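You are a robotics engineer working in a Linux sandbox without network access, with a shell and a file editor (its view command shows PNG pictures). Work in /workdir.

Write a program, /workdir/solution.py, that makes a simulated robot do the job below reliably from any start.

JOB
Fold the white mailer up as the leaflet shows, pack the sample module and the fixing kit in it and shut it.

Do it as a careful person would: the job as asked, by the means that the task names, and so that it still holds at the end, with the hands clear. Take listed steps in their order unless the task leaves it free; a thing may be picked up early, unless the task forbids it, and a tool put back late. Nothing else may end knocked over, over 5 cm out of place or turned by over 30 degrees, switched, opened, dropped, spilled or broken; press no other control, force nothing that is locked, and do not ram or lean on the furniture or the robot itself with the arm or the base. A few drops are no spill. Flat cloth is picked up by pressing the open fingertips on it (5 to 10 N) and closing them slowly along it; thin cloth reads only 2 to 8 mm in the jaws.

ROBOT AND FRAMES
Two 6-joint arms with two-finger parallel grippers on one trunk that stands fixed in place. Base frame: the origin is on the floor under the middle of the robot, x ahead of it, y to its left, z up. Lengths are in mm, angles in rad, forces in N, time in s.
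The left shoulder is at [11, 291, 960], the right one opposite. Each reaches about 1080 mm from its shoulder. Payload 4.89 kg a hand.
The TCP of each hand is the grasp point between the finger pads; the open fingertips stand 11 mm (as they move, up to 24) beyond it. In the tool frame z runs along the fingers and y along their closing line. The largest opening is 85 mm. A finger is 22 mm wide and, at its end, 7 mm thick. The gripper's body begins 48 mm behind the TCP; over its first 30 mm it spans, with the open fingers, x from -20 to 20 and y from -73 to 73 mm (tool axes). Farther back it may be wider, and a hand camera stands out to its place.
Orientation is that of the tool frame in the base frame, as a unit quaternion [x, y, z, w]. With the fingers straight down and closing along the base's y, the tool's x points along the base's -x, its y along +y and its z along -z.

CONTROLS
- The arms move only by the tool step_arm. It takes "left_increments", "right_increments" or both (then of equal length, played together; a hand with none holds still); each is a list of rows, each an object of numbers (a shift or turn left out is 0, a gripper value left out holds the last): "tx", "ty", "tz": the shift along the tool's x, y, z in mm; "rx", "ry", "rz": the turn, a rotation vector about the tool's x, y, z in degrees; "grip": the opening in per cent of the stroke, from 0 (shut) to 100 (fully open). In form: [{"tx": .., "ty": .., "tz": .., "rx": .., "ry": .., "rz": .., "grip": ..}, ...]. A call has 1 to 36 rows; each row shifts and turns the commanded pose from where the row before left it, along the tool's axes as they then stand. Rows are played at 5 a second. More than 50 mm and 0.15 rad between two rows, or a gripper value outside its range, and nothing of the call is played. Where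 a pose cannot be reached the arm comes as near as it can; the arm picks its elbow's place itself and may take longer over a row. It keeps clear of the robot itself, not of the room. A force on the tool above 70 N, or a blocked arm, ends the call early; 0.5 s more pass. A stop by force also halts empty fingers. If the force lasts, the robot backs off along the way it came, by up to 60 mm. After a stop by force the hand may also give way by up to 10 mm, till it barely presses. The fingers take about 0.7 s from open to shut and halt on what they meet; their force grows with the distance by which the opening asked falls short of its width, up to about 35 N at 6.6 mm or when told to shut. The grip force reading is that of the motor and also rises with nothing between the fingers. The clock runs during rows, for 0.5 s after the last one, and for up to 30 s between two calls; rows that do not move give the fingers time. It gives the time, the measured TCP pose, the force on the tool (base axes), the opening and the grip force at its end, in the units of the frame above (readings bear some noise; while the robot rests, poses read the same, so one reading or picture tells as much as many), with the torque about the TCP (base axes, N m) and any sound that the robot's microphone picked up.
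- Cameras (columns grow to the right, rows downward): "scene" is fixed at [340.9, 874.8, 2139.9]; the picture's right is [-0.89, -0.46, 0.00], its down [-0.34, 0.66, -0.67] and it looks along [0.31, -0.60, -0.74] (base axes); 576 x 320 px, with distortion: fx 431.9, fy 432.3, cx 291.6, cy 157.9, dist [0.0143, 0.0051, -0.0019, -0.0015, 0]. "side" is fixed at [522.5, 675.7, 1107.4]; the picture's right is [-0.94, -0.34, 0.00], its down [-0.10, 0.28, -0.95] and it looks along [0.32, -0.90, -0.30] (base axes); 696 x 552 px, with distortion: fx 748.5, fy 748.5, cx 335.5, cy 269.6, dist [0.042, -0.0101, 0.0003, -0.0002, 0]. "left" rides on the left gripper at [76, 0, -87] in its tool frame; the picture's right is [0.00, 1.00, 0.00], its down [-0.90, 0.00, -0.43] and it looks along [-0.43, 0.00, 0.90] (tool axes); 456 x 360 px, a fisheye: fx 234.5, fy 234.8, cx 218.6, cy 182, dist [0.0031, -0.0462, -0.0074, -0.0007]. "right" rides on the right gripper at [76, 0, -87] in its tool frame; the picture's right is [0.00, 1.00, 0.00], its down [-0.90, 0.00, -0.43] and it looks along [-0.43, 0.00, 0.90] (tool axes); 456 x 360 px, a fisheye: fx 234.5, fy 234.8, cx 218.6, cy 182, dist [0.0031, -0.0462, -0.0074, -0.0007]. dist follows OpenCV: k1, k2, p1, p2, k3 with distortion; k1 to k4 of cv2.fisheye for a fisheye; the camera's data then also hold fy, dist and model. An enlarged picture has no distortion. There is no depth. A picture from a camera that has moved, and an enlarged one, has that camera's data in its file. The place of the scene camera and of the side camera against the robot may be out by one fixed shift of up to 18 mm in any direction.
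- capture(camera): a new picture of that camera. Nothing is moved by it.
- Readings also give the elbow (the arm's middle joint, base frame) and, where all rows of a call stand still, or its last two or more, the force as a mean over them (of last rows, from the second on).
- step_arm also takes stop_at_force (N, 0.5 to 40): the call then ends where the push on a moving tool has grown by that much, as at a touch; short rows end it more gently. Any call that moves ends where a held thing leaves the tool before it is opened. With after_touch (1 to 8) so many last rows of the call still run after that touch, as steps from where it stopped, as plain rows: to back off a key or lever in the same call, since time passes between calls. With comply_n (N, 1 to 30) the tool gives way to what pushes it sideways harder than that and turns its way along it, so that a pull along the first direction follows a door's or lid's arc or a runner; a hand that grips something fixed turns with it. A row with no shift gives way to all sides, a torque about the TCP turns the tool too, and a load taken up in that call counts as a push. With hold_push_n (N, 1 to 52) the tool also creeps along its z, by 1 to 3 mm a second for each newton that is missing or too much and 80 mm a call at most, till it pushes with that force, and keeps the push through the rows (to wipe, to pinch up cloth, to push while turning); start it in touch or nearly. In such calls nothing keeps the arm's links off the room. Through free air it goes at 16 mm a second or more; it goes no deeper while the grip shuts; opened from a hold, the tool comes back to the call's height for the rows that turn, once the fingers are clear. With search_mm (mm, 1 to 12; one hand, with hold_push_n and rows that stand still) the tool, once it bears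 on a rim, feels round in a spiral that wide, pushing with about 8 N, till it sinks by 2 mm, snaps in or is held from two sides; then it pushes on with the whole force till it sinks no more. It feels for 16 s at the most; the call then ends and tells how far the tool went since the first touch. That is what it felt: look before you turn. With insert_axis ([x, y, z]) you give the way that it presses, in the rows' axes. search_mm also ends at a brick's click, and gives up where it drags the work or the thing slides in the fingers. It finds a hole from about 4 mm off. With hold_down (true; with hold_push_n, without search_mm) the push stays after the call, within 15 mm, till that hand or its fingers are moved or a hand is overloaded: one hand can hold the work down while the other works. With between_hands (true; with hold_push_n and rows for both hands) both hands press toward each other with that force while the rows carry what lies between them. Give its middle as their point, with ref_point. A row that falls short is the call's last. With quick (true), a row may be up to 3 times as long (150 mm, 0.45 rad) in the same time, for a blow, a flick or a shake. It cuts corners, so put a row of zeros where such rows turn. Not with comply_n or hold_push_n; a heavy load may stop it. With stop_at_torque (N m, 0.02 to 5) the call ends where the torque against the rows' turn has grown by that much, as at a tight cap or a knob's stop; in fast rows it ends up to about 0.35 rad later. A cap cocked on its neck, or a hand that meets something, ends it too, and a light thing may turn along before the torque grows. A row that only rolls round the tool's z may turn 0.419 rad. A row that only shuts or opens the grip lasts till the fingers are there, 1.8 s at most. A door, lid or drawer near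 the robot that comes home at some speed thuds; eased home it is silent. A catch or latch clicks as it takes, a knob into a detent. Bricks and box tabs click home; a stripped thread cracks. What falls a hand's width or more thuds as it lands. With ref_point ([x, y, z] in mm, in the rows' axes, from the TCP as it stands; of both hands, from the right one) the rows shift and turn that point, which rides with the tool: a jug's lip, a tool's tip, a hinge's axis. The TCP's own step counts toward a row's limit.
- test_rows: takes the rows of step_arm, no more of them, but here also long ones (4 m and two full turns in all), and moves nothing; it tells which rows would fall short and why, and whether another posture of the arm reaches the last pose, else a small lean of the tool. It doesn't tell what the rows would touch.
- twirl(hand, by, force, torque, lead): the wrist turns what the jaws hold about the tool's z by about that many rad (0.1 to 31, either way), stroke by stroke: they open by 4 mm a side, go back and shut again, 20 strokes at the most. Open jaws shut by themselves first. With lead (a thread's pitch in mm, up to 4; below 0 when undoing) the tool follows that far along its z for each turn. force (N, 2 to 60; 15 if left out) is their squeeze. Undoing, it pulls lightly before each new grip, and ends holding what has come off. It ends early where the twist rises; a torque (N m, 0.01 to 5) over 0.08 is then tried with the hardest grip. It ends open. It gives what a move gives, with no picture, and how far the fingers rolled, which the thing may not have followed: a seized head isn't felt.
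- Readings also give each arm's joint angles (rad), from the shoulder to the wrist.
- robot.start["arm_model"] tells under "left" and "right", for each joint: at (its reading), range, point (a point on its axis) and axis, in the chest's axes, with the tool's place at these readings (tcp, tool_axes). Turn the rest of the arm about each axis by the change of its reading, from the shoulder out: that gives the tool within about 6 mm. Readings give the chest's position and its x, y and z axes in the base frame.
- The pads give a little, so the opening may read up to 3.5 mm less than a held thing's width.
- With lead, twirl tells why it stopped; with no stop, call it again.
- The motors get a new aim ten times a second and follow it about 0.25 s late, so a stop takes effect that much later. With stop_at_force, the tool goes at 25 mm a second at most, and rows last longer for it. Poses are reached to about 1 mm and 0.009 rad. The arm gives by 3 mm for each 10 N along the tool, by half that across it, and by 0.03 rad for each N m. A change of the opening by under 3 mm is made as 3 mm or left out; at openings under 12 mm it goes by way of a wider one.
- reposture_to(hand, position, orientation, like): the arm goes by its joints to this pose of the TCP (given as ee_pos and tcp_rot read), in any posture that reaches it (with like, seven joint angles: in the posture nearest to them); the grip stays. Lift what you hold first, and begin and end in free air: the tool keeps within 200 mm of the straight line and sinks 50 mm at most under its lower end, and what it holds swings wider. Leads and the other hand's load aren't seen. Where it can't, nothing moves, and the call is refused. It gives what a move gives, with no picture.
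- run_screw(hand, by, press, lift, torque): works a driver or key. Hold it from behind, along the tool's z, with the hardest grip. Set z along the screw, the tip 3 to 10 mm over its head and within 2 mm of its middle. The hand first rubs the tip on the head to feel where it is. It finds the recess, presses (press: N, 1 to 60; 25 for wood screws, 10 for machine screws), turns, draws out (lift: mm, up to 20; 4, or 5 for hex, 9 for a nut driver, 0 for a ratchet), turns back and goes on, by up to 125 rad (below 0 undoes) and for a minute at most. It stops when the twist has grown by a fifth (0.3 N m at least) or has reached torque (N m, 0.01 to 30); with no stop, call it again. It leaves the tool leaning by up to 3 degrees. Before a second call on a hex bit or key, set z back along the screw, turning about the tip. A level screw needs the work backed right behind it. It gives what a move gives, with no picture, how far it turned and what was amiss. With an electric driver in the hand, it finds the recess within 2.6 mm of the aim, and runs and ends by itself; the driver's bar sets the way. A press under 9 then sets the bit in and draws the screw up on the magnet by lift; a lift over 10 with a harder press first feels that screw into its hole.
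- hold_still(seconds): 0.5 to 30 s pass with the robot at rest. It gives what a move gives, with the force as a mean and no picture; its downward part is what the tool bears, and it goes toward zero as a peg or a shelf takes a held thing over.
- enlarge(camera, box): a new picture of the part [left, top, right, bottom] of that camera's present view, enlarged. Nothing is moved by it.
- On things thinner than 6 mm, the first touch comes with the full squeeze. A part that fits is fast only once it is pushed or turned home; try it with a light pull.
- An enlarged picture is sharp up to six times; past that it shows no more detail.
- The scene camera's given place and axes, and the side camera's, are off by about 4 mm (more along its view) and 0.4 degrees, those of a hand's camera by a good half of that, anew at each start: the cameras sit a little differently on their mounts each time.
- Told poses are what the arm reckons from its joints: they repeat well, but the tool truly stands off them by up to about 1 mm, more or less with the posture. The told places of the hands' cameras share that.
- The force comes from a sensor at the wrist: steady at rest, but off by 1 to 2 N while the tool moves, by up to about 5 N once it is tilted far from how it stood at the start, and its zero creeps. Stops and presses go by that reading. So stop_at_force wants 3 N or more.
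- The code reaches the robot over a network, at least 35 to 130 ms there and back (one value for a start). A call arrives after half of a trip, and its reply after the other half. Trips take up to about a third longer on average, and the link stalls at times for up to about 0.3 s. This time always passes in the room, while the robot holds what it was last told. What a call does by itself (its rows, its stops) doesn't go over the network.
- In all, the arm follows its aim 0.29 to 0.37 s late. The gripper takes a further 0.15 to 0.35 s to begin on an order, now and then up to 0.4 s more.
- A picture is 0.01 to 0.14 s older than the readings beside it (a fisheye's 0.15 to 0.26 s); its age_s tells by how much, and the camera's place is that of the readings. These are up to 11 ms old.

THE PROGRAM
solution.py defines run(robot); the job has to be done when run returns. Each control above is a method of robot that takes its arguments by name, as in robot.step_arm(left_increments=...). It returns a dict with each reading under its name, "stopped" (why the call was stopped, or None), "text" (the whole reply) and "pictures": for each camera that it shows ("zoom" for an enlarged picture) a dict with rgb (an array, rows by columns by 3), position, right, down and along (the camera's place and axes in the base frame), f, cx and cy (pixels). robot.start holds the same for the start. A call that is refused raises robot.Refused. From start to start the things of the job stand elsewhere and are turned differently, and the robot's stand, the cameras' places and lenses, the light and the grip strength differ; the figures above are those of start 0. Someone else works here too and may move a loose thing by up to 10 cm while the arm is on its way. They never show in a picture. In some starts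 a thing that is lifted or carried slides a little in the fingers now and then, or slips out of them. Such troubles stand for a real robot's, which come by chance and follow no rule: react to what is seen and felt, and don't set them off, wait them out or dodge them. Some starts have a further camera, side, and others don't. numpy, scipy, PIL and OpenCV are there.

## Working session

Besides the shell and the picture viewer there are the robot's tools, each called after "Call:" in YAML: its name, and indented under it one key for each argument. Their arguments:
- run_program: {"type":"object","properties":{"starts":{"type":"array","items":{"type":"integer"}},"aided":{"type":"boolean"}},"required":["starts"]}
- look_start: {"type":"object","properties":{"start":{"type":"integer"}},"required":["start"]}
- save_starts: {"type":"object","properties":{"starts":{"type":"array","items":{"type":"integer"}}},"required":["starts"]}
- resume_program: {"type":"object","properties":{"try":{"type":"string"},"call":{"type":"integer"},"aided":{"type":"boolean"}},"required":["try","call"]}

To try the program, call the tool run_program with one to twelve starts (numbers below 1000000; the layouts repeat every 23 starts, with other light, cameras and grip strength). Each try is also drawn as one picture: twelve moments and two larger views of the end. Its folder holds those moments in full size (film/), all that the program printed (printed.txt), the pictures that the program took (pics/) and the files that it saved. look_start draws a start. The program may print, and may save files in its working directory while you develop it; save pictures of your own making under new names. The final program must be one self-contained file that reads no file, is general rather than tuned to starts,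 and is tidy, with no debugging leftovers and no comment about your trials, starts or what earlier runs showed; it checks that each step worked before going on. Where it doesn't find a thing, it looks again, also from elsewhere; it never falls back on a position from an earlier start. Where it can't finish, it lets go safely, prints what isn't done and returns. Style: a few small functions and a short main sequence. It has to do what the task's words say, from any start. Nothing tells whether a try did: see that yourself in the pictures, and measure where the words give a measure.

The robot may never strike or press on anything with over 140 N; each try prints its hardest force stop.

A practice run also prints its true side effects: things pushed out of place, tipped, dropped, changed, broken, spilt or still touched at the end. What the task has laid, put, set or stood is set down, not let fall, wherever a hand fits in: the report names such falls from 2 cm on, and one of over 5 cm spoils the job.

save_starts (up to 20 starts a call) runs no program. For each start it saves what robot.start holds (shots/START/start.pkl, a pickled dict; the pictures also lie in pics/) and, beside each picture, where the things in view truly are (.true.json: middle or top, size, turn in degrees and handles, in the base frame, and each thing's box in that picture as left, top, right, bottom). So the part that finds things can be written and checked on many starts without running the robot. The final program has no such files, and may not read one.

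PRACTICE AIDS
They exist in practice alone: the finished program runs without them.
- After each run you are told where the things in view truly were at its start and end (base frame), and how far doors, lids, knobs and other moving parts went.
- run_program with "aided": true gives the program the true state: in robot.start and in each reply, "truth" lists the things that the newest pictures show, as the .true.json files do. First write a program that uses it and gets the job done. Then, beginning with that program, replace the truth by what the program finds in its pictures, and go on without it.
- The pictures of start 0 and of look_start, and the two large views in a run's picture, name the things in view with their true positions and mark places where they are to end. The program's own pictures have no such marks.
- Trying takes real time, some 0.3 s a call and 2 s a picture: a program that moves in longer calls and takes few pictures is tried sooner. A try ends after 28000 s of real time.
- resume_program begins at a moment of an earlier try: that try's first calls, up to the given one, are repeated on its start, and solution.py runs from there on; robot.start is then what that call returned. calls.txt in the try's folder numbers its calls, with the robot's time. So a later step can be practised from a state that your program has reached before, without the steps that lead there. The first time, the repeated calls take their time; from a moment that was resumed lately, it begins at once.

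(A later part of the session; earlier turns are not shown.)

```bash
cd /workdir && cat src/a_base.py src/b_see.py
```

```text
"""Folds the white mailer, packs the sample module and the fixing kit in it and shuts it.

The box's own frame has its origin under the middle of its floor, u to its right, v toward its lid and z up.
Lengths are in mm and angles in degrees.
"""
import re
from collections import namedtuple

import cv2
import numpy as np
from scipy.ndimage import map_coordinates
from scipy.optimize import least_squares
from scipy.spatial.transform import Rotation

HANDS = ("left", "right")
OTHER = {"left": "right", "right": "left"}
SIDE = {"left": 1, "right": -1}
SHOULDERS = {"left": 60 + 420j, "right": 60 - 420j}  # first joints of the arms, as x + y * 1j
REACH = 885  # from there, with the fingers straight down
TABLE = 740  # height of the packing table
WORK_Y = -60  # where along the table the box is folded
UP = np.array([0.0, 0.0, 1.0])

# A pose of a hand: the point between its fingertips, its tool axes and its opening.
Pose = namedtuple("Pose", "tip axes width")


class Trouble(Exception):
    """A step did not work."""


def require(condition, complaint):
    if not condition:
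        raise Trouble(complaint)


# ---------------------------------------------------------------- geometry

def unit(vector):
    return np.asarray(vector, float) / np.linalg.norm(vector)


def cos(degrees):
    return np.cos(np.radians(degrees))


def sin(degrees):
    return np.sin(np.radians(degrees))


def wrap(degrees):
    return (degrees + 180) % 360 - 180


def finger_length(width):
    """How far the fingertips stand beyond the TCP at this opening."""
    return np.sqrt(57.5**2 - (width / 2 - 5.7) ** 2) - 33


def shifted(pose, by):
    return pose._replace(tip=pose.tip + by)


def drawn_back(pose, distance):
    return shifted(pose, -distance * pose.axes[:, 2])


def at_height(pose, height):
    return shifted(pose, (TABLE + height - pose.tip[2]) * UP)


class Frame:
    """A place, turned about the vertical by yaw and then about its own second axis by roll."""

    def __init__(self, origin, yaw, roll=0):
        self.origin, self.yaw = np.array(origin, float), wrap(yaw)
        self.axes = Rotation.from_euler("ZY", (yaw, roll), degrees=True).as_matrix()

    def points(self, local):
        return self.origin + np.array(local) @ self.axes.T

    def point(self, *local):
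        return self.points(local)

    def pose(self, tip, wrist, camera, width=0):
        """The fingertips at tip, the wrist and the camera in the given directions from them."""
        z = -unit(self.axes @ wrist)
        y = unit(np.cross(z, self.axes @ camera))
        return Pose(self.point(*tip), np.column_stack([np.cross(y, z), y, z]), width)

    def near(self, other, distance, turn):
        return np.linalg.norm(self.origin - other.origin) < distance and abs(wrap(self.yaw - other.yaw)) < turn


def upright(x, y, height, yaw=0, width=0):
    """The fingers straight down, so high above the table; the camera looks along yaw."""
    return Frame((x, y, TABLE), yaw).pose((0, 0, height), UP, (-1, 0, 0), width)


def between(start, end, step, turn):
    """Poses on the straight way to end, at most step mm and turn degrees apart."""
    spin = Rotation.from_matrix(start.axes.T @ end.axes).as_rotvec()
    count = int(max(np.linalg.norm(end.tip - start.tip) / step, np.degrees(np.linalg.norm(spin)) / turn)) + 1
    return [Pose(start.tip + part * (end.tip - start.tip), start.axes @ Rotation.from_rotvec(part * spin).as_matrix(),
                 start.width + part * (end.width - start.width)) for part in np.arange(1, count + 1) / count]


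# ---------------------------------------------------------------- moving

class Bot:
    """Moves the hands through poses. Keeps the newest readings and what is known of the table and the box."""

    def __init__(self, robot):
        self.robot, self.reading = robot, robot.start
        self.aim = {hand: self.pose(hand) for hand in HANDS}
        self.camera_errors = np.zeros((2, 6))
        self.edge = 600  # x of the table's front edge; a rough figure till it has been seen
        self.ends = self.box = self.holder = None
        self.clicked = False

    def call(self, control, **arguments):
        try:
            reply = getattr(self.robot, control)(**arguments)
        except self.robot.Refused as refusal:
            raise Trouble(str(refusal)) from refusal
        if "left_ee_pos" in reply:
            self.reading = reply
        self.clicked |= "click" in reply["text"]
        return reply

    def wait(self, seconds):
        self.call("hold_still", seconds=seconds)

    def width(self, hand):
        return self.reading[hand + "_grip_width"]

    def force(self, hand):
        return np.array(self.reading[hand + "_ft_force"])

    def has_card(self, hand):
        return self.aim[hand].width == 0 and 1 < self.width(hand) < 5

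    def pose(self, hand, width=None):
        """The measured pose, as it would be at the given opening."""
        width = min(85, self.width(hand)) if width is None else width
        axes = Rotation.from_quat(self.reading[hand + "_tcp_rot"]).as_matrix()
        return Pose(self.reading[hand + "_ee_pos"] + finger_length(width) * axes[:, 2], axes, width)

    def rows(self, hand, poses):
        rows = []
        for pose in poses:
            last = self.aim[hand]
            shift = drawn_back(pose, finger_length(pose.width)).tip - drawn_back(last, finger_length(last.width)).tip
            spin = Rotation.from_matrix(last.axes.T @ pose.axes).as_rotvec(degrees=True)
            row = dict(zip(("tx", "ty", "tz", "rx", "ry", "rz"), map(float, [*last.axes.T @ shift, *spin])))
            if pose.width != last.width:
                row["grip"] = float(np.clip(pose.width / 0.85, 0, 100))
            rows.append(row)
            self.aim[hand] = pose
        return rows

    def play(self, paths, **options):
        """Plays one pose a row. Tells whether a touch that was asked for ended the call."""
        count = max(map(len, paths.values()))
        paths = {hand: path + path[-1:] * (count - len(path)) for hand, path in paths.items()}
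        first = 0
        while first < count:
            rows = {hand + "_increments": self.rows(hand, path[first:first + 36]) for hand, path in paths.items()}
            stopped = self.call("step_arm", **rows, **options)["stopped"]
            for hand in paths:
                self.follow(hand, stopped or "hold_push_n" in options)
            if not stopped:
                first += 36
            elif "as was asked" in stopped:
                return True
            elif "left the tool" in stopped:
                first += min(int(re.search(r"row (\d+)", stopped)[1]), count - first - 1, 36) or 1
            else:
                raise Trouble(stopped)
        return False

    def follow(self, hand, interrupted):
        """Takes the measured pose as the aim where the robot has done so, or where the free hand is off its aim."""
        aim = self.aim[hand]
        now = self.pose(hand, aim.width)
        off = np.linalg.norm(now.tip - aim.tip) + 40 * np.linalg.norm(now.axes - aim.axes)
        if interrupted or off > 20 or off > 3.5 and np.linalg.norm(self.force(hand)) < 5:
            self.aim[hand] = now
        require(interrupted or off <= 20, f"the {hand} hand did not get to where it was sent")

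    def path(self, hand, poses, step=38, turn=8):
        path = [self.aim[hand]]
        for pose in poses:
            path += between(path[-1], pose, step, turn)
        return path[1:]

    def move(self, hand, *poses, step=38, turn=8, **options):
        return self.play({hand: self.path(hand, poses, step, turn)}, **options)

    def move_both(self, poses):
        self.play({hand: self.path(hand, [pose]) for hand, pose in zip(HANDS, poses)})


# Where the hands look from: x from the table's edge, y outward from the work, height and inward turn.
LOOKOUTS = [(-70, 330, 290, 0), (110, 300, 260, 70), (-30, 200, 260, -20)]


def lookout(bot, hand, number=0, width=0):
    x, y, height, turn = LOOKOUTS[number]
    return upright(bot.edge + x, WORK_Y + y * SIDE[hand], height, -turn * SIDE[hand], width)


def go_rest(bot, hand, *by_way_of):
    bot.move(hand, *by_way_of, lookout(bot, hand))


def withdraw(bot, hand):
    """Lets go of any card and takes the hand out of the work, the way that its fingers point."""
    pose = bot.aim[hand]
    if pose.tip[2] < TABLE + 250:
        pose = shifted(pose, 5 * UP)._replace(width=min(pose.width + 25, 85) if bot.width(hand) > 1 else 0)
        bot.move(hand, pose)
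        bot.move(hand, drawn_back(pose, 100), at_height(drawn_back(pose, 100), 270))
    go_rest(bot, hand)


# ---------------------------------------------------------------- seeing

def colour_mask(rgb, colour):
    """Where the green mat shows, or a thing of the given colour together with the print on it."""
    red, green, blue = cv2.split(cv2.GaussianBlur(np.float32(rgb), (0, 0), 0.6))
    mask = np.uint8({"green": (red < 0.72 * green) & (blue < 1.15 * green) & (green - red > 15),
                     "orange": (red > 1.2 * green) & (blue < 0.75 * green) & (red - blue > 25),
                     "blue": (blue > 1.35 * green) & (blue > 1.8 * red) & (blue - green > 15)}[colour])
    if colour != "green":
        joined = cv2.morphologyEx(mask, cv2.MORPH_CLOSE, np.ones((5, 5)))
        for contour in cv2.findContours(joined, cv2.RETR_EXTERNAL, cv2.CHAIN_APPROX_SIMPLE)[0]:
            cv2.fillConvexPoly(mask, cv2.convexHull(contour), 1)
    return mask


class View:
    """Where a hand's fisheye camera sees one colour. The error is that of the camera's shift and turn on its mount."""

    def __init__(self, picture, colour, error):
        self.camera, self.error, self.eye = picture, error, picture["position"]
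        self.axes = np.column_stack([picture[axis] for axis in ("right", "down", "along")])
        mask = colour_mask(picture["rgb"], colour)
        inside, outside = (cv2.distanceTransform(part, cv2.DIST_L2, 5) for part in (mask, 1 - mask))
        self.from_rim = np.clip(inside - outside + 0.5 - mask, -99, 99)

    def depth(self, points):
        """By how many mm these points of the room appear inside the colour's rim (below 0: outside it)."""
        local = (points - self.eye) @ self.axes
        x, y, z = np.moveaxis(local + self.error[:3] + np.cross(self.error[3:] / 600, local), -1, 0)
        radius = np.hypot(x, y) + 1e-9
        angle = np.arctan2(radius, z)
        scale = angle * np.polyval([*self.camera["dist"][::-1], 1], np.minimum(angle, 1.3) ** 2) / radius
        pixels = self.camera["cy"] - 0.5 + self.camera["fy"] * scale * y, self.camera["cx"] - 0.5 + self.camera["f"] * scale * x
        return map_coordinates(self.from_rim, pixels, order=1, cval=-99) * np.hypot(radius, z) / self.camera["f"]

    def on_table(self, points):
        """The places of the table's plane that lie behind the points."""
        return self.eye + (points - self.eye) * (self.eye[2] - TABLE) / (self.eye[2] - points[..., 2:])


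def look(bot, hands=HANDS, colour="green"):
    bot.wait(0.5)
    return [View(bot.call("capture", camera=hand)["pictures"][hand], colour, bot.camera_errors[HANDS.index(hand)]) for hand in hands]


def shows(views, points):
    """For each point, whether any view has its colour there. Where the mat shows, nothing is in the way."""
    return np.any([view.depth(points) > 0 for view in views], 0)


def dotted(corners, spacing=8):
    """Points along the line through the corners."""
    return np.vstack([np.linspace(start, end, int(np.linalg.norm(end - start) / spacing) + 1, endpoint=False)
                      for start, end in zip(corners, corners[1:])])


def flat_shape(line):
    """Card that lies on the table, given by the right half of its outline."""
    half = dotted(np.array([(u, v, 1.4) for u, v in line]))
    return lambda view, place: np.vstack([half, half * (-1, 1, 1)])


def block_shape(length, width, height):
    """A block, whose outline depends on where it is seen from."""
    corners = np.array([(u * length / 2, v * width / 2, z) for u in (-1, 1) for v in (-1, 1) for z in (0, height)])

    def outline(view, place):
        order = cv2.convexHull(np.float32(view.on_table(place.points(corners))[:, :2]), returnPoints=False)[:, 0]
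        return dotted(corners[[*order, order[0]]], 4)
    return outline


FRONT_LINE = [(12, -118.5), (95, -118.5), (119, -114), (143.5, -100), (143.5, -56)]
SIDE_LINE = [(146, -55), (163, -55), (170, -51), (232.3, -48.3), (233.5, 0), (232.3, 48.3), (170, 51), (163, 55), (146, 55)]
LID_LINE = [(143.5, 56), (143.5, 100), (119, 114), (96, 119), (116, 133), (142.7, 166), (142.7, 197.5), (87, 217), (82.5, 224),
            (82.5, 262), (76, 276), (62, 282.5), (0, 282.5)]
FLAT = flat_shape(FRONT_LINE + SIDE_LINE + LID_LINE)
BACK_UP = flat_shape(FRONT_LINE + SIDE_LINE + [(104, 55)])
ENDS_UP = flat_shape([(104, -55)] + SIDE_LINE + [(104, 55)])
TRAY = block_shape(199, 111, 68)


def misfits(views, outlines, height, places):
    """How far the outlines' points appear off the colour's rim, for any number of places (x, y, yaw)."""
    x, y, yaw = np.moveaxis(np.asarray(places), -1, 0)[..., None]
    results = []
    for view, points in zip(views, outlines):
        u, v, z = points.T
        there = np.broadcast_arrays(x + u * cos(yaw) - v * sin(yaw), y + u * sin(yaw) + v * cos(yaw), height + z)
        results.append(view.depth(np.stack(there, -1)))
    return np.concatenate(results, -1)


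def search(views, shape, guess, reach, turn):
    """The place within reach and turn of the guess where the shape's outline best follows the colour's rim."""
    outlines = [points[::len(points) // 60 + 1] for points in (shape(view, guess) for view in views)]
    best, height = np.array([*guess.origin[:2], guess.yaw]), guess.origin[2]
    for step, twist in ((15, 8), (6, 3), (2.5, 1)):
        shifts, turns = np.arange(-reach, reach + 1, step), np.arange(-turn, turn + 0.1, twist)
        places = best + np.stack(np.meshgrid(shifts, shifts, turns), -1).reshape(-1, 3)
        costs = [np.minimum(abs(misfits(views, outlines, height, part)), 1.5 * step).mean(-1)
                 for part in np.array_split(places, len(places) // 4000 + 1)]
        best, reach, turn = places[np.argmin(np.concatenate(costs))], 2 * step, 2 * twist
    return Frame((*best[:2], height), best[2])


def refine(views, shape, place, edge=-np.inf, errors=np.zeros((0, 6))):
    """The best place near this one, and the share of the outline that fits. Given camera errors are corrected too.

    What is seen against the floor, before the table's edge, is left out.
    """
    outlines = [shape(view, place) for view in views]
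    outlines = [points[view.on_table(place.points(points))[:, 0] > edge + 10] for view, points in zip(views, outlines)]

    def residuals(values):
        errors[:] = values[4:].reshape(-1, 6)
        misses = misfits(views, outlines, place.origin[2], values[:3]) - values[3]
        return np.r_[misses / np.hypot(1, misses / 2.5), 2 * values[3:]]
    values = least_squares(residuals, np.r_[place.origin[:2], place.yaw, 0, errors.ravel()]).x
    fitting = abs(residuals(values)[:3 - len(values)]) < 2
    return Frame((*values[:2], place.origin[2]), values[2]), fitting.sum() / max(len(fitting), 40)


def table_map(views, xs, ys, height=0):
    """A picture from above, with a row for each x and a column for each y, of where the views' colour shows."""
    return np.uint8(shows(views, np.stack(np.meshgrid(xs, ys, TABLE + height, indexing="ij"), -1)[:, :, 0]))


def survey(bot):
    """Finds the table's edge and ends and the flat blank, and from the blank how the cameras sit on the hands."""
    views = []
    for number in range(len(LOOKOUTS))[::-1]:
        bot.move_both([lookout(bot, hand, number) for hand in HANDS])
        views += look(bot)
    xs, ys = np.arange(400, 1100, 2), np.arange(-1000, 700, 10)
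    mat = table_map(views, xs, ys)
    columns = mat.sum(0) > 60
    require(columns.any(), "the table is not in view")
    bot.edge, bot.ends = np.median(xs[mat[:, columns].argmax(0)]), ys[columns][[0, -1]]
    place = search(views, FLAT, Frame((bot.edge + 200, WORK_Y - 140, TABLE), 0), 270, 180)
    bot.camera_errors[:] = 0
    bot.box, share = refine(views, FLAT, place, bot.edge, bot.camera_errors)
    require(share > 0.5, "the flat blank was not found")


def see_box(bot, shape, hands=HANDS):
    """The box's place as these hands see it from where they are, or None; and their views."""
    views = look(bot, hands)
    place, share = refine(views, shape, search(views, shape, bot.box, 135, 48), bot.edge)
    return place if share > 0.35 else None, views


def find_box(bot, shape):
    """Looks for the box from one lookout after the other. Gives the views in which it was found."""
    for number in range(len(LOOKOUTS)):
        if number:
            bot.move_both([lookout(bot, hand, number) for hand in HANDS])
        place, views = see_box(bot, shape)
        if number:
            bot.move_both([lookout(bot, hand) for hand in HANDS])
        if place:
            bot.box = place
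            return views
    raise Trouble("the box was not found")


def confirm_box(bot, shape, hand):
    """Checks with the resting hand's camera that the box is where it is taken to be."""
    place, _ = see_box(bot, shape, [hand])
    require(place and place.near(bot.box, 9, 4), "the box has moved")


def is_clear(views, box, points):
    """Whether the mat shows through most of these points of the box's frame."""
    return shows(views, box.points(points)).mean() > 0.6
```

```bash
cd /workdir && cat src/d_push.py src/e_fold.py
```

```text
# ---------------------------------------------------------------- sliding the flat blank

# Points of the blank as u + v * 1j: its centre of weight, its outermost corners, and its inner corners (nooks)
# with the way that each one opens.
WEIGHT, WEIGHT_SPREAD = 55j, 145
EXTREMES = np.array([235 + 50j, 235 - 50j, 143 - 110j, 143 + 197j, 75 + 282j])
EXTREMES = np.r_[EXTREMES, -EXTREMES.conj()]
NOOKS = [(155 + 66j, 45), (155 - 66j, -45), (128 + 122j, 5), (95 + 229j, 35)]
NOOKS += [(-place.conjugate(), 180 - way) for place, way in NOOKS]
CLEARED = (WORK_Y - 460, WORK_Y + 280)  # the stretch of the table that is cleared for the blank


def spun(degrees):
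    return np.exp(1j * np.radians(degrees))


def pushes(place, heading, edge):
    """What pushing in each nook would do to a blank at this place and heading, and which hands may do it.

    The axes of the results are: nook, direction of the push, length of the push.
    """
    nook = np.array([nook for nook, _ in NOOKS])[:, None, None]
    force = -spun(np.array([way for _, way in NOOKS])[:, None, None] + np.linspace(-50, 50, 9)[:, None])
    arm = nook - WEIGHT
    rate = (arm.conj() * force).imag / WEIGHT_SPREAD**2 + 1e-9
    turn = np.exp(1j * rate * np.arange(0, 330, 15) / abs(force + 1j * rate * arm))
    weight = place + heading * (WEIGHT + force * (turn - 1) / (1j * rate))
    heading = heading * turn
    place = weight - heading * WEIGHT
    finger = place + heading * nook
    corners = place + heading * EXTREMES[:, None, None, None]
    trespasses = (edge + 50 - weight.real, edge + 25 - finger.real, CLEARED[0] - corners.imag.min(0), corners.imag.max(0) - CLEARED[1],
                  np.where(corners.imag < WORK_Y - 90, corners.real, 0).max(0) - edge - 300)  # the leaflet stands beyond that
    safe = np.all([depth <= np.maximum(depth[..., :1] + 2, 0) for depth in trespasses], 0) & (finger.real > edge + 25)
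    allowed = [np.logical_and.accumulate(safe & (abs(finger - SHOULDERS[hand]) < REACH), -1) for hand in HANDS]
    return place, heading, finger, allowed[0] | allowed[1]


def lid_misfit(place, heading, edge, spare):
    """By how many mm the blank misses lying with a corner of its lid over the table's edge, with some to spare."""
    corner = (place + heading * (-np.sign(heading.real) * 41 + 255j)).real
    weight = (place + heading * WEIGHT).real
    slant = np.degrees(np.arctan2(heading.imag, abs(heading.real)))
    misses = (corner - edge + 12, edge + 15 - weight, 3 * (abs(slant - 25) - 20), (abs(place.imag - WORK_Y) - 150) / 3)
    return sum(np.maximum(miss + spare, 0) for miss in misses)


def plan_push(box, edge):
    """The hand and the fingertip's way for the first of up to two pushes that bring the blank to the edge."""
    place, heading, finger, allowed = pushes(complex(*box.origin[:2]), spun(box.yaw), edge)
    options = np.argwhere(allowed[..., 1:]) + (0, 0, 1)
    require(len(options), "the blank is out of reach")
    costs = []
    for nook, way, length in options:
        first = place[nook, way, length], heading[nook, way, length]
        places, headings, _, further = pushes(*first, edge)
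        second = np.where(further, lid_misfit(places, headings, edge, 25), 1e3) + 0.6 * np.arange(places.shape[-1])
        costs.append(0.5 * length + min(lid_misfit(*first, edge, 25), second.min() + 20))
    nook, way, length = options[np.argmin(costs)]
    track = finger[nook, way, :length + 1]
    hand = min(HANDS, key=lambda hand: abs(track - SHOULDERS[hand]).max())
    return hand, np.r_[track[0] + 16 * spun(box.yaw + NOOKS[nook][1]), track]


def push_along(bot, hand, track):
    """Draws the shut fingertips along the mat. They bear on it lightly, else they would climb onto the card."""
    start = upright(track[0].real, track[0].imag, 0)
    bot.move(hand, at_height(start, 120), at_height(start, 30))
    confirm_box(bot, FLAT, OTHER[hand])
    bot.move(hand, at_height(start, 8))
    unloaded = bot.force(hand)[2]
    require(bot.move(hand, at_height(start, -8), step=2, stop_at_force=4), "the fingertips did not meet the mat")
    mat = bot.aim[hand].tip[2]
    height = mat - 2 - TABLE
    bot.move(hand, at_height(bot.aim[hand], height))
    for first in range(1, len(track), 4):
        way = [upright(point.real, point.imag, height) for point in track[first:first + 4]]
        if bot.move(hand, *way, step=8, stop_at_force=20) or bot.pose(hand).tip[2] > mat + 2:
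            break
        height += np.clip((bot.force(hand)[2] - unloaded - 6) / 3, -1, 1)
    bot.move(hand, shifted(bot.aim[hand], 10 * UP), step=5)
    go_rest(bot, hand, shifted(bot.aim[hand], 140 * UP))


def slide_to_edge(bot):
    """Pushes the blank by its inner corners till a corner of its lid lies over the table's edge."""
    for _ in range(8):
        find_box(bot, FLAT)
        if lid_misfit(complex(*bot.box.origin[:2]), spun(bot.box.yaw), bot.edge, 0) == 0:
            return
        push_along(bot, *plan_push(bot.box, bot.edge))
    raise Trouble("the blank could not be slid to the table's edge")


# ---------------------------------------------------------------- raising the back wall and the front wall

def edge_hand(box):
    """The hand on whose side the box has its nearer end."""
    return "right" if cos(box.yaw) < 0 else "left"


def hold_down(bot, hand, pose):
    """Presses the fingertips on the card at pose and leaves them pressing."""
    bot.move(hand, drawn_back(pose, 110), shifted(pose, 5 * UP))
    bot.play({hand: [bot.aim[hand]] * 7}, hold_push_n=20, hold_down=True, insert_axis=list(pose.axes.T @ -UP))
    require(bot.force(hand)[2] > 10, "the hand found nothing to hold down")


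def let_up(bot, hand):
    pose = shifted(bot.aim[hand], 12 * UP)
    go_rest(bot, hand, pose, drawn_back(pose, 130))


def behind_wall(crease, along, angle, radius, slope):
    """The shut fingers against the outer face of a wall that is raised by angle, the hand rising at slope."""
    gap = 1.4 + 11 * abs(cos(angle - slope))
    tip = (radius * cos(angle) + gap * sin(angle), along, 1.5 + radius * sin(angle) - gap * cos(angle))
    return crease.pose(tip, (cos(slope), 0, sin(slope)), (sin(slope), 0, -cos(slope)))


def sweep(crease, keys):
    """Poses along the arc through keys of (along, angle, radius, slope)."""
    poses = []
    for start, end in zip(keys, keys[1:]):
        count = int(max(abs(end[1] - start[1]) / 6, abs(end[2] - start[2]) / 16)) + 1
        poses += [behind_wall(crease, *key) for key in np.linspace(start, end, count + 1)[1:]]
    return poses


def scoop(bot, hand, crease, under, length):
    """Brings the fingertips from above round the end of an overhanging flap to the pose under it."""
    outside = shifted(under, crease.axes[:, 0] * (length + 25 - (under.tip - crease.origin) @ crease.axes[:, 0]))
    bot.move(hand, shifted(outside, 130 * UP), outside)
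    require(not bot.move(hand, under, step=15, stop_at_force=15), "the fingertips did not get under the card")


def raise_back_wall(bot):
    """Lifts the lid by its overhanging corner and bends the back wall far over, so that it springs back upright."""
    slide_to_edge(bot)
    box = bot.box
    hand = edge_hand(box)
    crease, side = Frame(box.point(0, 54, 0), box.yaw + 90), SIDE[hand]
    keys = [(55 * side, -3, 205, 26), (55 * side, 45, 205, 26), (35 * side, 75, 100, 40), (10 * side, 126, 100, 88),
            (10 * side, 132, 52, 88), (10 * side, 158, 52, 88), (10 * side, 120, 52, 82), (10 * side, 70, 52, 35)]
    hold_down(bot, OTHER[hand], box.pose((0, -30, 9.6), (0, -sin(38), cos(38)), (0, -1, 0)))
    confirm_box(bot, FLAT, hand)
    scoop(bot, hand, crease, behind_wall(crease, *keys[0]), 229)
    bot.move(hand, *sweep(crease, keys[:4]))
    let_up(bot, OTHER[hand])
    bot.move(hand, *sweep(crease, keys[3:6]))
    bot.wait(6)
    bot.move(hand, *sweep(crease, keys[5:]))
    go_rest(bot, hand, drawn_back(bot.aim[hand], 120))
    views = find_box(bot, BACK_UP)
    require(is_clear(views, bot.box, [(75 * side, v, 0) for v in (95, 110, 125)]), "the back wall does not stand")


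def carry_by_lid(bot, hand, goal):
    """Takes the upright lid by its faces and sets the box down at goal."""
    box = bot.box
    frames = [Frame(box.origin + part * (goal.origin - box.origin), box.yaw + part * wrap(goal.yaw - box.yaw))
              for part in np.linspace(0, 1, 8)]
    way = [frame.pose((0, 50, 190), UP, (-SIDE[hand], 0, 0)) for frame in frames]
    opened = way[0]._replace(width=80)
    bot.move(hand, at_height(opened, 290), at_height(opened, 250))
    confirm_box(bot, BACK_UP, OTHER[hand])
    require(not bot.move(hand, opened, stop_at_force=6), "the fingers came down on the lid")
    bot.move(hand, way[0])
    require(bot.has_card(hand), "the lid is not between the fingers")
    bot.move(hand, *[shifted(pose, 35 * UP) for pose in way])
    bot.move(hand, way[-1], step=12)
    bot.move(hand, way[-1]._replace(width=70))
    go_rest(bot, hand, at_height(bot.aim[hand], 290))
    bot.box = goal


def raise_front_wall(bot):
    """Turns the box till one end of its front wall lies over the table's edge, and bends that wall far over."""
    find_box(bot, BACK_UP)
    hand = edge_hand(bot.box)
    side = SIDE[hand]
    goal = Frame((bot.edge + 70, WORK_Y, TABLE), -90 + 25 * side)
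    for _ in range(2):
        if not bot.box.near(goal, 14, 6):
            carry_by_lid(bot, hand, goal)
            find_box(bot, BACK_UP)
    box = bot.box
    require(box.near(goal, 14, 6), "the front wall does not lie over the table's edge")
    crease = Frame(box.point(0, -54, 0), box.yaw - 90)
    keys = [(-55 * side, -10, 48, 30), (-55 * side, 70, 50, 30), (-55 * side, 124, 50, 55), (-45 * side, 152, 50, 72),
            (-45 * side, 120, 50, 60), (-45 * side, 65, 50, 35)]
    hold_down(bot, OTHER[hand], box.pose((55 * side, 27, 8), (1.1 * side, -0.1, 1), (0, -1, 0)))
    confirm_box(bot, BACK_UP, hand)
    scoop(bot, hand, crease, behind_wall(crease, *keys[0]), 65)
    bot.move(hand, *sweep(crease, keys[:4]))
    bot.wait(4)
    bot.move(hand, *sweep(crease, keys[3:]))
    bot.move(hand, drawn_back(bot.aim[hand], 60))
    let_up(bot, OTHER[hand])
    go_rest(bot, hand)
    views = find_box(bot, ENDS_UP)
    require(is_clear(views, bot.box, [(u * side, -95, 0) for u in (70, 90, 110)]), "the front wall does not stand")


# ---------------------------------------------------------------- folding the sides, while one hand has the front wall

def from_side(box, hand, tip, slope, width=0, swing=0):
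    """The hand at its own side of the box, rising at slope. The first figure of tip counts outward from the middle."""
    side = -SIDE[hand]
    wrist = (side * cos(slope) * cos(swing), cos(slope) * sin(swing), sin(slope))
    return box.pose((side * tip[0], *tip[1:]), wrist, (side * sin(swing), -cos(swing), 0), width)


def beside(box, hand):
    return from_side(box, hand, (215, -60, 170), 45)


def on_side(hand, points):
    """Points of the box's frame at this hand's side."""
    return np.multiply(points, (-SIDE[hand], 1, 1))


def front_hold(box, hand, width=0, lean=15):
    """Where a hand takes the front wall by its faces, away from the other hand's side."""
    along = np.array((0, -sin(lean), cos(lean)))
    return box.pose((-45 * SIDE[hand], -54, 1.5) + 14 * along, along - (0.2 * SIDE[hand], 0, 0), (-SIDE[hand], 0, 0), width)


def take_front_wall(bot, hand, lean=15):
    opened = drawn_back(front_hold(bot.box, hand, 60, lean), 7)
    bot.move(hand, shifted(drawn_back(opened, 80), 110 * UP), drawn_back(opened, 80), drawn_back(opened, 55))
    require(not bot.move(hand, opened, stop_at_force=8), "the fingers came down on the front wall")
    bot.move(hand, front_hold(bot.box, hand, 0, lean))
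    require(bot.has_card(hand), "the front wall is not between the fingers")


def let_go(bot, then):
    """The hand that has the box opens, draws back and goes on to that pose."""
    hand, bot.holder = bot.holder, None
    bot.move(hand, drawn_back(bot.aim[hand]._replace(width=44), 3))
    bot.move(hand, drawn_back(bot.aim[hand], 90), then)


def bring_to_workplace(bot):
    """Takes the box by its front wall and sets it square before the robot."""
    find_box(bot, ENDS_UP)
    take_front_wall(bot, "left")
    bot.box = Frame((bot.edge + 115, WORK_Y, TABLE), -90)
    there = front_hold(bot.box, "left")
    bot.move("left", shifted(bot.aim["left"], 6 * UP), shifted(there, 6 * UP), there, step=20, turn=5)
    require(bot.has_card("left"), "the front wall has slipped from the fingers")
    confirm_box(bot, ENDS_UP, "right")
    bot.holder = "left"


def hold_for(bot, hand, lean=15):
    """Has the other hand hold the front wall, so that this one is free for its own side."""
    holder = OTHER[hand]
    if bot.holder == holder:
        bot.move(holder, front_hold(bot.box, holder, 0, lean), turn=4)
    else:
        take_front_wall(bot, holder, lean)
        if bot.holder:
            let_go(bot, shifted(beside(bot.box, hand), 40 * UP))
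        bot.holder = holder
    bot.move(hand, beside(bot.box, hand))


def fold_round(bot, hand, crease, end, gap, seconds=0):
    """Pushes a flap with an upright crease round onto its panel, so that it springs back square.

    The panel is at the front (end -1) or the back (end 1). The fingertips stop gap short of it.
    """
    track = [(75, -45, 0), (34, -45, 0), (34, -5, 0), (26, 15, 0), (12, 28, 3), (-5, 33, 6), (-22, 32, 9), (-30, gap + 5, 10),
             (-34, gap, 10), (-25, gap + 10, 10), (-5, 37, 6), (25, 39, 0), (75, 39, 0)]
    poses = [from_side(bot.box, hand, np.add(crease, (out, -end * inward, 0)), 32, swing=-end * swing) for out, inward, swing in track]
    bot.move(hand, poses[0])
    bot.move(hand, *poses[1:9], *[poses[8]] * round(5 * seconds), step=12)
    bot.move(hand, *poses[9:], step=20)


def fold_ears(bot, hand):
    hold_for(bot, hand)
    for end in (-1, 1):
        fold_round(bot, hand, (95, 59 * end, 22), end, 17.5)
    bot.move(hand, from_side(bot.box, hand, (185, 70, 100), 45))
    views = look(bot, [hand])
    for end in (-1, 1):
        require(is_clear(views, bot.box, on_side(hand, [(u, 60 * end, 40) for u in (122, 128, 134)])), "an ear still sticks out")
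    bot.move(hand, beside(bot.box, hand))


def leading_finger(box, hand, out, along, height, slope, width):
    """The hand with the inner face of its inner finger's tip at a place measured from the side wall's foot."""
    return from_side(box, hand, (98 + out + width / 2 * sin(slope), along, height - width / 2 * cos(slope)), slope, width)


def raise_side_wall(bot, hand):
    """The other hand tips the box, so that this one gets under its side wall and bends it up."""
    hold_for(bot, hand)
    box, holder, side = bot.box, OTHER[hand], SIDE[hand]
    tipped = Frame(box.point(3 * side, 0, 32), box.yaw, 11 * side)
    keys = [(175, 14), (112, 14), (108, 32), (96, 58), (76, 83), (50, 99), (22, 107), (-6, 108), (40, 100), (80, 75), (105, 48), (160, 55)]
    poses = [leading_finger(box, hand, out, -15, height, 40, 0) for out, height in keys]
    bot.move(hand, shifted(poses[0], 40 * UP), poses[0])
    bot.move(holder, front_hold(tipped, holder), turn=4)
    bot.move(hand, poses[1], step=20)
    bot.move(holder, front_hold(box, holder), turn=4)
    bot.move(hand, *poses[2:8], step=14)
    bot.move(hand, *poses[8:], beside(box, hand), step=30)
    require(is_clear(look(bot, [hand]), box, on_side(hand, [(215, v, 0) for v in (-35, -20, -5)])), "the side wall has not risen")


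def right_back_wall(bot, hand):
    """Pushes the lid forward by its wing, so that the back wall stands as upright as it will."""
    track = [(195, 40, 150), (195, 150, 115), (112, 150, 115), (112, 45, 120), (112, 85, 120), (195, 85, 140)]
    poses = [from_side(bot.box, hand, tip, 30) for tip in track]
    bot.move(hand, *poses[:3])
    bot.move(hand, poses[3], step=18)
    bot.move(hand, *poses[4:], beside(bot.box, hand))


def roll_side_wall(bot, hand):
    """Rolls the inner wall over the ears, pinches it to the outer wall and presses its tabs into their slots."""
    hold_for(bot, hand, lean=0)
    box = bot.box
    if hand == "right":
        right_back_wall(bot, hand)
    lift = [(150, -15, 55, 40, 0), (100, -15, 55, 40, 0), (75, -15, 82, 40, 0), (50, -15, 98, 40, 24), (25, -15, 107, 40, 48)]
    over = [(5, -10, 110, 45, 48), (-18, -5, 105, 55, 48), (-36, -5, 92, 65, 48)]
    down = [(-43, -5, 72, 75, 48), (-44, -5, 55, 85, 48), (-43, -5, 36, 90, 48)]
    lift, over, down = ([leading_finger(box, hand, *key) for key in keys] for keys in (lift, over, down))
    bot.move(hand, lift[0])
    bot.move(hand, *lift[1:], step=14)
    bot.move(hand, *over, step=10)
    bot.move(hand, *down, step=8)
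    bot.move(hand, leading_finger(box, hand, -28, -5, 15, 90, 31), step=4)
    bot.move(hand, leading_finger(box, hand, -14, -5, 19, 90, 17), step=3)
    bot.move(hand, from_side(box, hand, (95, -5, 22), 90, 12), step=1)
    bot.move(hand, from_side(box, hand, (95, -5, 20), 90, 8.5))
    bot.move(hand, from_side(box, hand, (93, -5, 22), 90, 30))
    ridge = from_side(box, hand, (93, -5, 70), 90)
    bot.move(hand, at_height(bot.aim[hand], 95))
    bot.move(hand, at_height(ridge, 95))
    require(not bot.move(hand, at_height(ridge, 72), stop_at_force=10), "the inner wall has not stayed down")
    bot.play({hand: [ridge] * 20}, hold_push_n=22)
    bot.move(hand, at_height(ridge, 150))
    require(bot.clicked, "the side wall's tabs did not click home")
    bot.clicked = False
```

```bash
cd /workdir && cat src/f_pack.py src/g_lid.py src/h_main.py src/dev.py; cat seg.sh
```

```text
# ---------------------------------------------------------------- moving the contents

# level: the height at which it lies in the box; aside: where it waits, from the table's edge and from the work
Item = namedtuple("Item", "name hand colour size level aside")
MODULE = Item("sample module", "left", "orange", (142, 54, 24), 2.8, (220, 330))
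KIT = Item("fixing kit", "right", "blue", (80, 38, 18), 26.8, (190, -540))


def spot_item(bot, item):
    """Roughly where the item's colour shows on the table, from one lookout after the other."""
    xs, ys = np.arange(bot.edge, bot.edge + 600, 4), np.arange(*bot.ends, 4)
    for number in range(len(LOOKOUTS)):
        bot.move_both([lookout(bot, hand, number, 85 * (hand == item.hand)) for hand in HANDS])
        seen = table_map(look(bot, HANDS, item.colour), xs, ys, item.size[2] / 2)
        if number:
            bot.move_both([lookout(bot, hand) for hand in HANDS])
        count, _, sizes, middles = cv2.connectedComponentsWithStats(seen)
        if count > 1 and sizes[1:, 4].max() > 40:
            column, row = middles[1 + sizes[1:, 4].argmax()]
            return Frame((xs[0] + 4 * row, ys[0] + 4 * column, TABLE), 180)
    raise Trouble(f"the {item.name} was not found")


def see_item(bot, item, guess, reach, turn):
    """The item's place near the guess, as the camera of its hand sees it."""
    views, shape = look(bot, [item.hand], item.colour), block_shape(*item.size)
    place = search(views, shape, search(views, shape, guess, reach, turn), 12, 8)
    place, share = refine(views, shape, place)
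    require(share > 0.45, f"the {item.name} is not where it was looked for")
    return place


def grasp(item, place):
    """The item's place, counted toward the camera's side, and the wrist's direction in it, which leans to reach far."""
    inward = SHOULDERS[item.hand] - complex(*place.origin[:2])
    if cos(place.yaw - np.angle(inward, deg=True) + 20 * SIDE[item.hand]) < 0:
        place = Frame(place.origin, place.yaw + 180)
    lean = max(abs(inward) - REACH + 15, 0) / 150 * inward / abs(inward) / spun(place.yaw)
    return place, (np.clip(lean.real, 0, 0.6), np.clip(lean.imag, -0.2, 0.2), 1)


def item_hold(item, place, wrist, spare):
    """The hand across the item near its top, opened by spare more than the item is wide."""
    return place.pose((0, 0, item.size[2] - 10), wrist, (1, 0, 0), item.size[1] + spare)


def has_item(bot, item):
    return bot.aim[item.hand].width < item.size[1] - 3 and abs(bot.width(item.hand) - item.size[1]) < 4.5


def pick(bot, item, place):
    """Looks at the item from above till the hand is over it, and grips it. Gives its place and the wrist's direction."""
    hand = item.hand
    for _ in range(4):
        above, wrist = grasp(item, place)
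        bot.move(hand, at_height(item_hold(item, above, wrist, 28), 110))
        place, wrist = grasp(item, see_item(bot, item, above, 135, 88))
        if place.near(above, 15, 12):
            break
    opened = item_hold(item, place, wrist, 28)
    bot.move(hand, shifted(opened, 25 * UP))
    require(not bot.move(hand, opened, stop_at_force=6), f"the fingers came down on the {item.name}")
    bot.move(hand, item_hold(item, place, wrist, -6))
    require(has_item(bot, item), f"the {item.name} is not between the fingers")
    return place, wrist


def set_down(bot, item, there):
    """Lowers the item till it touches, about at there, and lets go of it."""
    hand = item.hand
    require(has_item(bot, item), f"the {item.name} has slipped from the fingers")
    bot.move(hand, shifted(there, -5 * UP), stop_at_force=4)
    require(bot.aim[hand].tip[2] < there.tip[2] + 15, f"the {item.name} met something on its way down")
    bot.move(hand, bot.aim[hand]._replace(width=item.size[1] + 8))
    bot.move(hand, shifted(bot.aim[hand], 60 * UP), step=20)
    go_rest(bot, hand, at_height(bot.aim[hand], 200))


def put_aside(bot, item):
    """Sets the item down beside the stretch of the table that the blank needs, unless it lies there."""
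    aside = Frame((bot.edge + item.aside[0], WORK_Y + item.aside[1], TABLE), 180)
    place = spot_item(bot, item)
    if SIDE[item.hand] * (place.origin[1] - aside.origin[1]) < -35:
        place, wrist = pick(bot, item, place)
        there = item_hold(item, aside, wrist, -6)
        bot.move(item.hand, shifted(bot.aim[item.hand], 15 * UP), shifted(there, 15 * UP), step=25)
        set_down(bot, item, there)
        require(spot_item(bot, item).near(aside, 50, 360), f"the {item.name} does not lie where it was put")


def lean_lid_back(bot):
    """Bends the lid backward, out of the way of the hands that pack."""
    hold_for(bot, "left", lean=0)
    track = [(110, -10, 220), (50, 20, 150), (50, 70, 148), (50, 120, 120)]
    poses = [from_side(bot.box, "left", tip, 40, swing=-45) for tip in track]
    bot.move("left", *poses[:2])
    bot.move("left", *poses[2:], *poses[-1:] * 10, step=15)
    go_rest(bot, "left", *poses[1::-1])
    let_go(bot, lookout(bot, "right"))


def pack(bot, item):
    hand = item.hand
    find_box(bot, TRAY)
    place, wrist = pick(bot, item, spot_item(bot, item))
    goal = Frame(bot.box.point(0, 0, item.level), bot.box.yaw + 90 + 90 * SIDE[hand])
    there = item_hold(item, goal, UP, -6)
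    bot.move(hand, at_height(bot.aim[hand], 105), at_height(there, 105))
    confirm_box(bot, TRAY, OTHER[hand])
    bot.move(hand, at_height(there, 90))
    set_down(bot, item, there)
    require(spot_item(bot, item).near(goal, 90, 360), f"the {item.name} is not in the box")


# ---------------------------------------------------------------- shutting the lid

def along_lid(angle):
    return np.array((0, -sin(angle), cos(angle)))


def lid_edge(lid):
    """The crease between the lid and the tuck flap, with the lid so many degrees forward of upright."""
    return np.array((0, 56, 66.5)) + 104.6 * along_lid(lid)


def flap_hold(box, hand, lid=0, flap=0, width=0, press=4):
    """Where a hand takes the tuck flap by its faces, pressing the box down through the lid."""
    along, aside = along_lid(lid + flap), np.array((-SIDE[hand], 0, 0))
    tip = lid_edge(lid) - press * along_lid(lid) + 18 * along
    return box.pose(tip, along + {"left": 0.6, "right": 0.3}[hand] * aside, aside, width)


def hold_flap(bot, hand):
    """Has this hand hold the lid upright by its tuck flap."""
    if bot.holder == hand:
        return
    if bot.holder:
        let_go(bot, lookout(bot, bot.holder))
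    find_box(bot, TRAY)
    opened = shifted(flap_hold(bot.box, hand, width=85), bot.box.axes @ (0, 30, -4))
    bot.move(hand, shifted(opened, 110 * UP), shifted(opened, 65 * UP))
    confirm_box(bot, TRAY, OTHER[hand])
    require(not bot.move(hand, opened, stop_at_force=6), "the fingers came down on the tuck flap")
    bot.move(hand, flap_hold(bot.box, hand, press=0), step=6)
    require(bot.has_card(hand), "the tuck flap is not between the fingers")
    bot.move(hand, flap_hold(bot.box, hand))
    bot.holder = hand


def fold_wing(bot, hand):
    hold_flap(bot, OTHER[hand])
    bot.move(hand, from_side(bot.box, hand, (215, 0, 200), 32))
    fold_round(bot, hand, (87, 56, 125), 1, 25, seconds=1)
    go_rest(bot, hand)
    require(is_clear(look(bot, [hand]), bot.box, on_side(hand, [(u, 56, 125) for u in (120, 127, 134)])), "the wing still sticks out")


def fold_flap(bot, hand):
    """Rolls the tuck flap over, but not for good: its spring is what keeps the lid shut."""
    hold_flap(bot, hand)
    for start, end in (((0, 0), (-10, 95)), ((-10, 95), (33, 52))):
        bot.move(hand, *[flap_hold(bot.box, hand, *angles) for angles in np.linspace(start, end, 16)])
        bot.wait(2)
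        require(bot.has_card(hand), "the tuck flap has slipped from the fingers")
    bot.holder = None
    bot.move(hand, flap_hold(bot.box, hand, 20, 52, 40, press=0))
    go_rest(bot, hand, drawn_back(bot.aim[hand], 90))


def astride(box, hand, back, front):
    """The hand with the inner edges of its two fingertips at these points."""
    return box.pose((back + front) / 2, np.cross((1, 0, 0), back - front), (-SIDE[hand], 0, 0), np.linalg.norm(back - front))


def on_lid(lid):
    """The point of the lid's outer face on which a fingertip presses."""
    return lid_edge(lid) - (0, 2, 0) - min(8 + lid / 2, 30) * along_lid(lid) + 1.4 * along_lid(lid - 90)


def on_flap(lid, flap):
    return lid_edge(lid) - (0, 2, 0) + 30 * along_lid(lid + flap) + 1.4 * along_lid(lid + flap - 90)


def shut_lid(bot, hand):
    """One fingertip on the lid and one on the tuck flap bring the flap in; then the first presses the lid home."""
    find_box(bot, TRAY)
    box = bot.box
    over = astride(box, hand, np.array((0, 58, 195)), np.array((0, 0, 195)))
    tuck = [astride(box, hand, on_lid(lid), on_flap(lid, flap))
            for lid, flap in ((28, 102), (38, 109), (47, 113), (55, 114), (62, 112), (69, 108))]
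    press = [astride(box, hand, on_lid(lid), on_lid(lid) - 60 * along_lid(-75)) for lid in (76, 84, 93)]
    bot.move(hand, shifted(over, 70 * UP), shifted(over, 30 * UP))
    confirm_box(bot, TRAY, OTHER[hand])
    bot.move(hand, over)
    bot.move(hand, astride(box, hand, np.array((0, 44, 158)), on_flap(20, 92)), *tuck[:2], step=10, turn=6)
    bot.move(hand, *tuck[2:4], step=8, turn=6)
    require(not bot.move(hand, *tuck[4:], *press, step=6, turn=4, stop_at_force=30), "the lid is blocked")
    bot.wait(6)
    bot.move(hand, shifted(bot.aim[hand], 15 * UP), step=4)
    go_rest(bot, hand, shifted(bot.aim[hand], 130 * UP))
    bot.wait(3)
    views = find_box(bot, TRAY)
    require(is_clear(views, bot.box, [(u, v, 78) for u in (-92, 92) for v in (-45, -35, -25)]), "the lid has not stayed shut")


# ---------------------------------------------------------------- the job

STEPS = [
    ("finding the table and the blank", survey),
    ("putting the sample module aside", put_aside, MODULE),
    ("putting the fixing kit aside", put_aside, KIT),
    ("raising the back wall", raise_back_wall),
    ("raising the front wall", raise_front_wall),
    ("setting the box square", bring_to_workplace),
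    ("folding the right ears in", fold_ears, "right"),
    ("folding the left ears in", fold_ears, "left"),
    ("raising the left wall", raise_side_wall, "left"),
    ("raising the right wall", raise_side_wall, "right"),
    ("locking the right wall", roll_side_wall, "right"),
    ("locking the left wall", roll_side_wall, "left"),
    ("leaning the lid back", lean_lid_back),
    ("packing the sample module", pack, MODULE),
    ("packing the fixing kit", pack, KIT),
    ("folding the right wing", fold_wing, "right"),
    ("folding the left wing", fold_wing, "left"),
    ("folding the tuck flap", fold_flap, "right"),
    ("shutting the lid", shut_lid, "right"),
]


def stand_back(bot):
    """Takes the hands out of the work, all but one that still has hold of the box."""
    if bot.holder and not bot.has_card(bot.holder):
        bot.holder = None
    for hand in HANDS:
        if hand != bot.holder:
            try:
                withdraw(bot, hand)
            except Trouble as trouble:
                print(f"Drawing the {hand} hand back: {trouble}")


def attempt(bot, name, step, *arguments):
    """Tries a step up to three times and tells whether it worked."""
    for _ in range(3):
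        try:
            step(bot, *arguments)
            return True
        except Trouble as trouble:
            print(f"Trouble with {name}: {trouble}")
            stand_back(bot)
    return False


def run(robot):
    bot = Bot(robot)
    for number, step in enumerate(STEPS):
        if not attempt(bot, *step):
            bot.holder = None
            stand_back(bot)
            print("Not done:", ", ".join(name for name, *_ in STEPS[number:]))
            return
    print("The mailer is folded, packed and shut.")


# ---- development only
import sys, json
np.set_printoptions(precision=1, suppress=True, linewidth=160)
PARTS = dict(F='front wall', B='back wall', L='lid', T='tuck flap', lo='left outer wall', lt='left wall top', li='left inner wall', ro='right outer wall', rt='right wall top', ri='right inner wall', lfe='left front ear', rfe='right front ear', lbe='left back ear', rbe='right back ear', lw='left lid wing', rw='right lid wing')
THINGS = dict(box='white mailer', mod='sample module', kit='fixing kit')
TRUTH = {}; COUNT = [0]; SHOWN = {}; LOG = open('log.txt', 'w'); PICS = [0]; BOT = [None]; INFRA = {'call', 'play', 'move', 'move_both', 'wait', '_logged', '<listcomp>', 'go_rest', 'look'}
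def log(*a): print(*a, file=LOG, flush=True)
def _keep(bot, reply):
    for t in reply.get('truth') or []: TRUTH[t['name'].replace('white mailer ', '')] = dict(t, clock=bot.reading['clock'])
def changes():
    out = []
    for k, n in PARTS.items():
        t = TRUTH.get(n)
        if t and abs(t['now'] - SHOWN.get(k, 0)) >= 1.5: SHOWN[k] = t['now']; out.append(f"{k}={t['now']:.0f}")
    for k, n in THINGS.items():
        m = TRUTH.get(n)
        if m:
            s = np.array([*m['centre'], m['yaw'], m['tilt']])
            if abs(s - SHOWN.get(k, 0)).max() > 1.5: SHOWN[k] = s; out.append(k + '(%d,%d,%d;%d,%d)' % tuple(s))
    return ' '.join(out)
_call = Bot.call
def _logged(self, control, **kw):
    COUNT[0] += 1; BOT[0] = self
    f = sys._getframe(1)
    while f.f_code.co_name in INFRA: f = f.f_back
    try: reply = _call(self, control, **kw)
    except Trouble as e: log(f'#{COUNT[0]} REFUSED {e}'); raise
    _keep(self, reply)
    extra = [e for e in reply['text'].split('chest axes')[-1].split('\n')[1:] if e and not e.startswith('stops so far') and 'as was asked' not in e] if 'chest axes' in reply['text'] else []
    hands = [h for h in HANDS if h + '_increments' in kw]; ch = changes()
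    state = ' '.join('%s F=%d,%d,%d w=%.1f z=%.0f' % (h[0], *np.round(self.force(h)), self.width(h), self.pose(h).tip[2] - TABLE) for h in hands)
    if control == 'capture':
        PICS[0] += 1; state = 'pic ' + kw['camera']
        with open('truth.jsonl', 'a') as o: print(json.dumps(dict(call=COUNT[0], cam=kw['camera'], by=f.f_code.co_name, truth={k: {a: v[a] for a in ('centre', 'yaw', 'tilt', 'now') if a in v} for k, v in TRUTH.items()}), default=lambda a: np.asarray(a).tolist()), file=o)
    if hands or ch or extra or control == 'capture': log(f"#{COUNT[0]} {self.reading['clock']:.0f}s {f.f_code.co_name}:{f.f_lineno} {state} {ch}", ('STOP ' + reply['stopped'][:60]) if reply.get('stopped') else '', ' | '.join(extra)[:160])
    return reply
Bot.call = _logged
_refine = refine
def refine(views, shape, place, *a):
    out, share = _refine(views, shape, place, *a)
    name = {FLAT: 'FLAT', BACK_UP: 'BACK_UP', ENDS_UP: 'ENDS_UP', TRAY: 'TRAY'}.get(shape, 'item'); err = ''
    ts = [TRUTH.get(n) for n in (('sample module', 'fixing kit') if name == 'item' else ('white mailer',))]; ts = [t for t in ts if t]
    if ts:
        t = min(ts, key=lambda t: np.linalg.norm(out.origin[:2] - t['centre'][:2])); d = wrap(out.yaw - t['yaw'])
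        err = 'err %.1f,%.1f,%.1f' % (*(out.origin[:2] - t['centre'][:2]), (d + 90) % 180 - 90 if name == 'item' else d)
    log(f'   FIT {name} n={len(views)} ({out.origin[0]:.0f},{out.origin[1]:.0f};{out.yaw:.0f}) share={share:.2f} {err}')
    return out, share
_is_clear = is_clear
def is_clear(views, box, points):
    log('   CLEAR', np.max([v.depth(box.points(points)) for v in views], 0))
    return _is_clear(views, box, points)
_attempt = attempt
def attempt(bot, name, *a):
    log('STEP', name, json.dumps(dict(call=COUNT[0], edge=float(bot.edge), ends=None if bot.ends is None else list(map(float, bot.ends)), errors=bot.camera_errors.round(2).tolist(), holder=bot.holder, box=bot.box and [*bot.box.origin.round(1), round(bot.box.yaw, 2)], aim={h: [p.tip.round(2).tolist(), p.axes.round(5).tolist(), float(p.width)] for h, p in bot.aim.items()})))
    return _attempt(bot, name, *a)
_print = print
def print(*a, **k):
    if 'file' not in k: _print(f'#{COUNT[0]}', *a); log('PRINT', *a)
    else: _print(*a, **k)
def run_steps(robot, first=0, last=99, state=None):
    bot = Bot(robot); _keep(bot, robot.start)
    if state:
        COUNT[0] = state['call']; bot.edge = state['edge']; bot.ends = np.array(state['ends']); bot.camera_errors[:] = state['errors']; bot.holder = state['holder']
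        bot.box = Frame(state['box'][:3], state['box'][3])
        bot.aim = {h: Pose(np.array(t), Rotation.from_matrix(a).as_matrix(), w) for h, (t, a, w) in state['aim'].items()}
    for step in STEPS[first:last]:
        if not attempt(bot, *step):
            print('GAVE UP at', step[0]); return
    SHOWN.clear(); print('END', changes())
#!/bin/bash
# seg.sh run 'from' 'to' [n]
awk -v a="STEP $2" -v b="STEP $3" 'index($0,a)==1{p=1} index($0,b)==1{p=0} p' /workdir/runs/$1/log.txt | sed -E 's/ \{.*//; s/ [0-9]+s / /; s/ +/ /g; s/_side_wall//' | grep -v "pic " | head -${4:-60} | cut -c1-170
```

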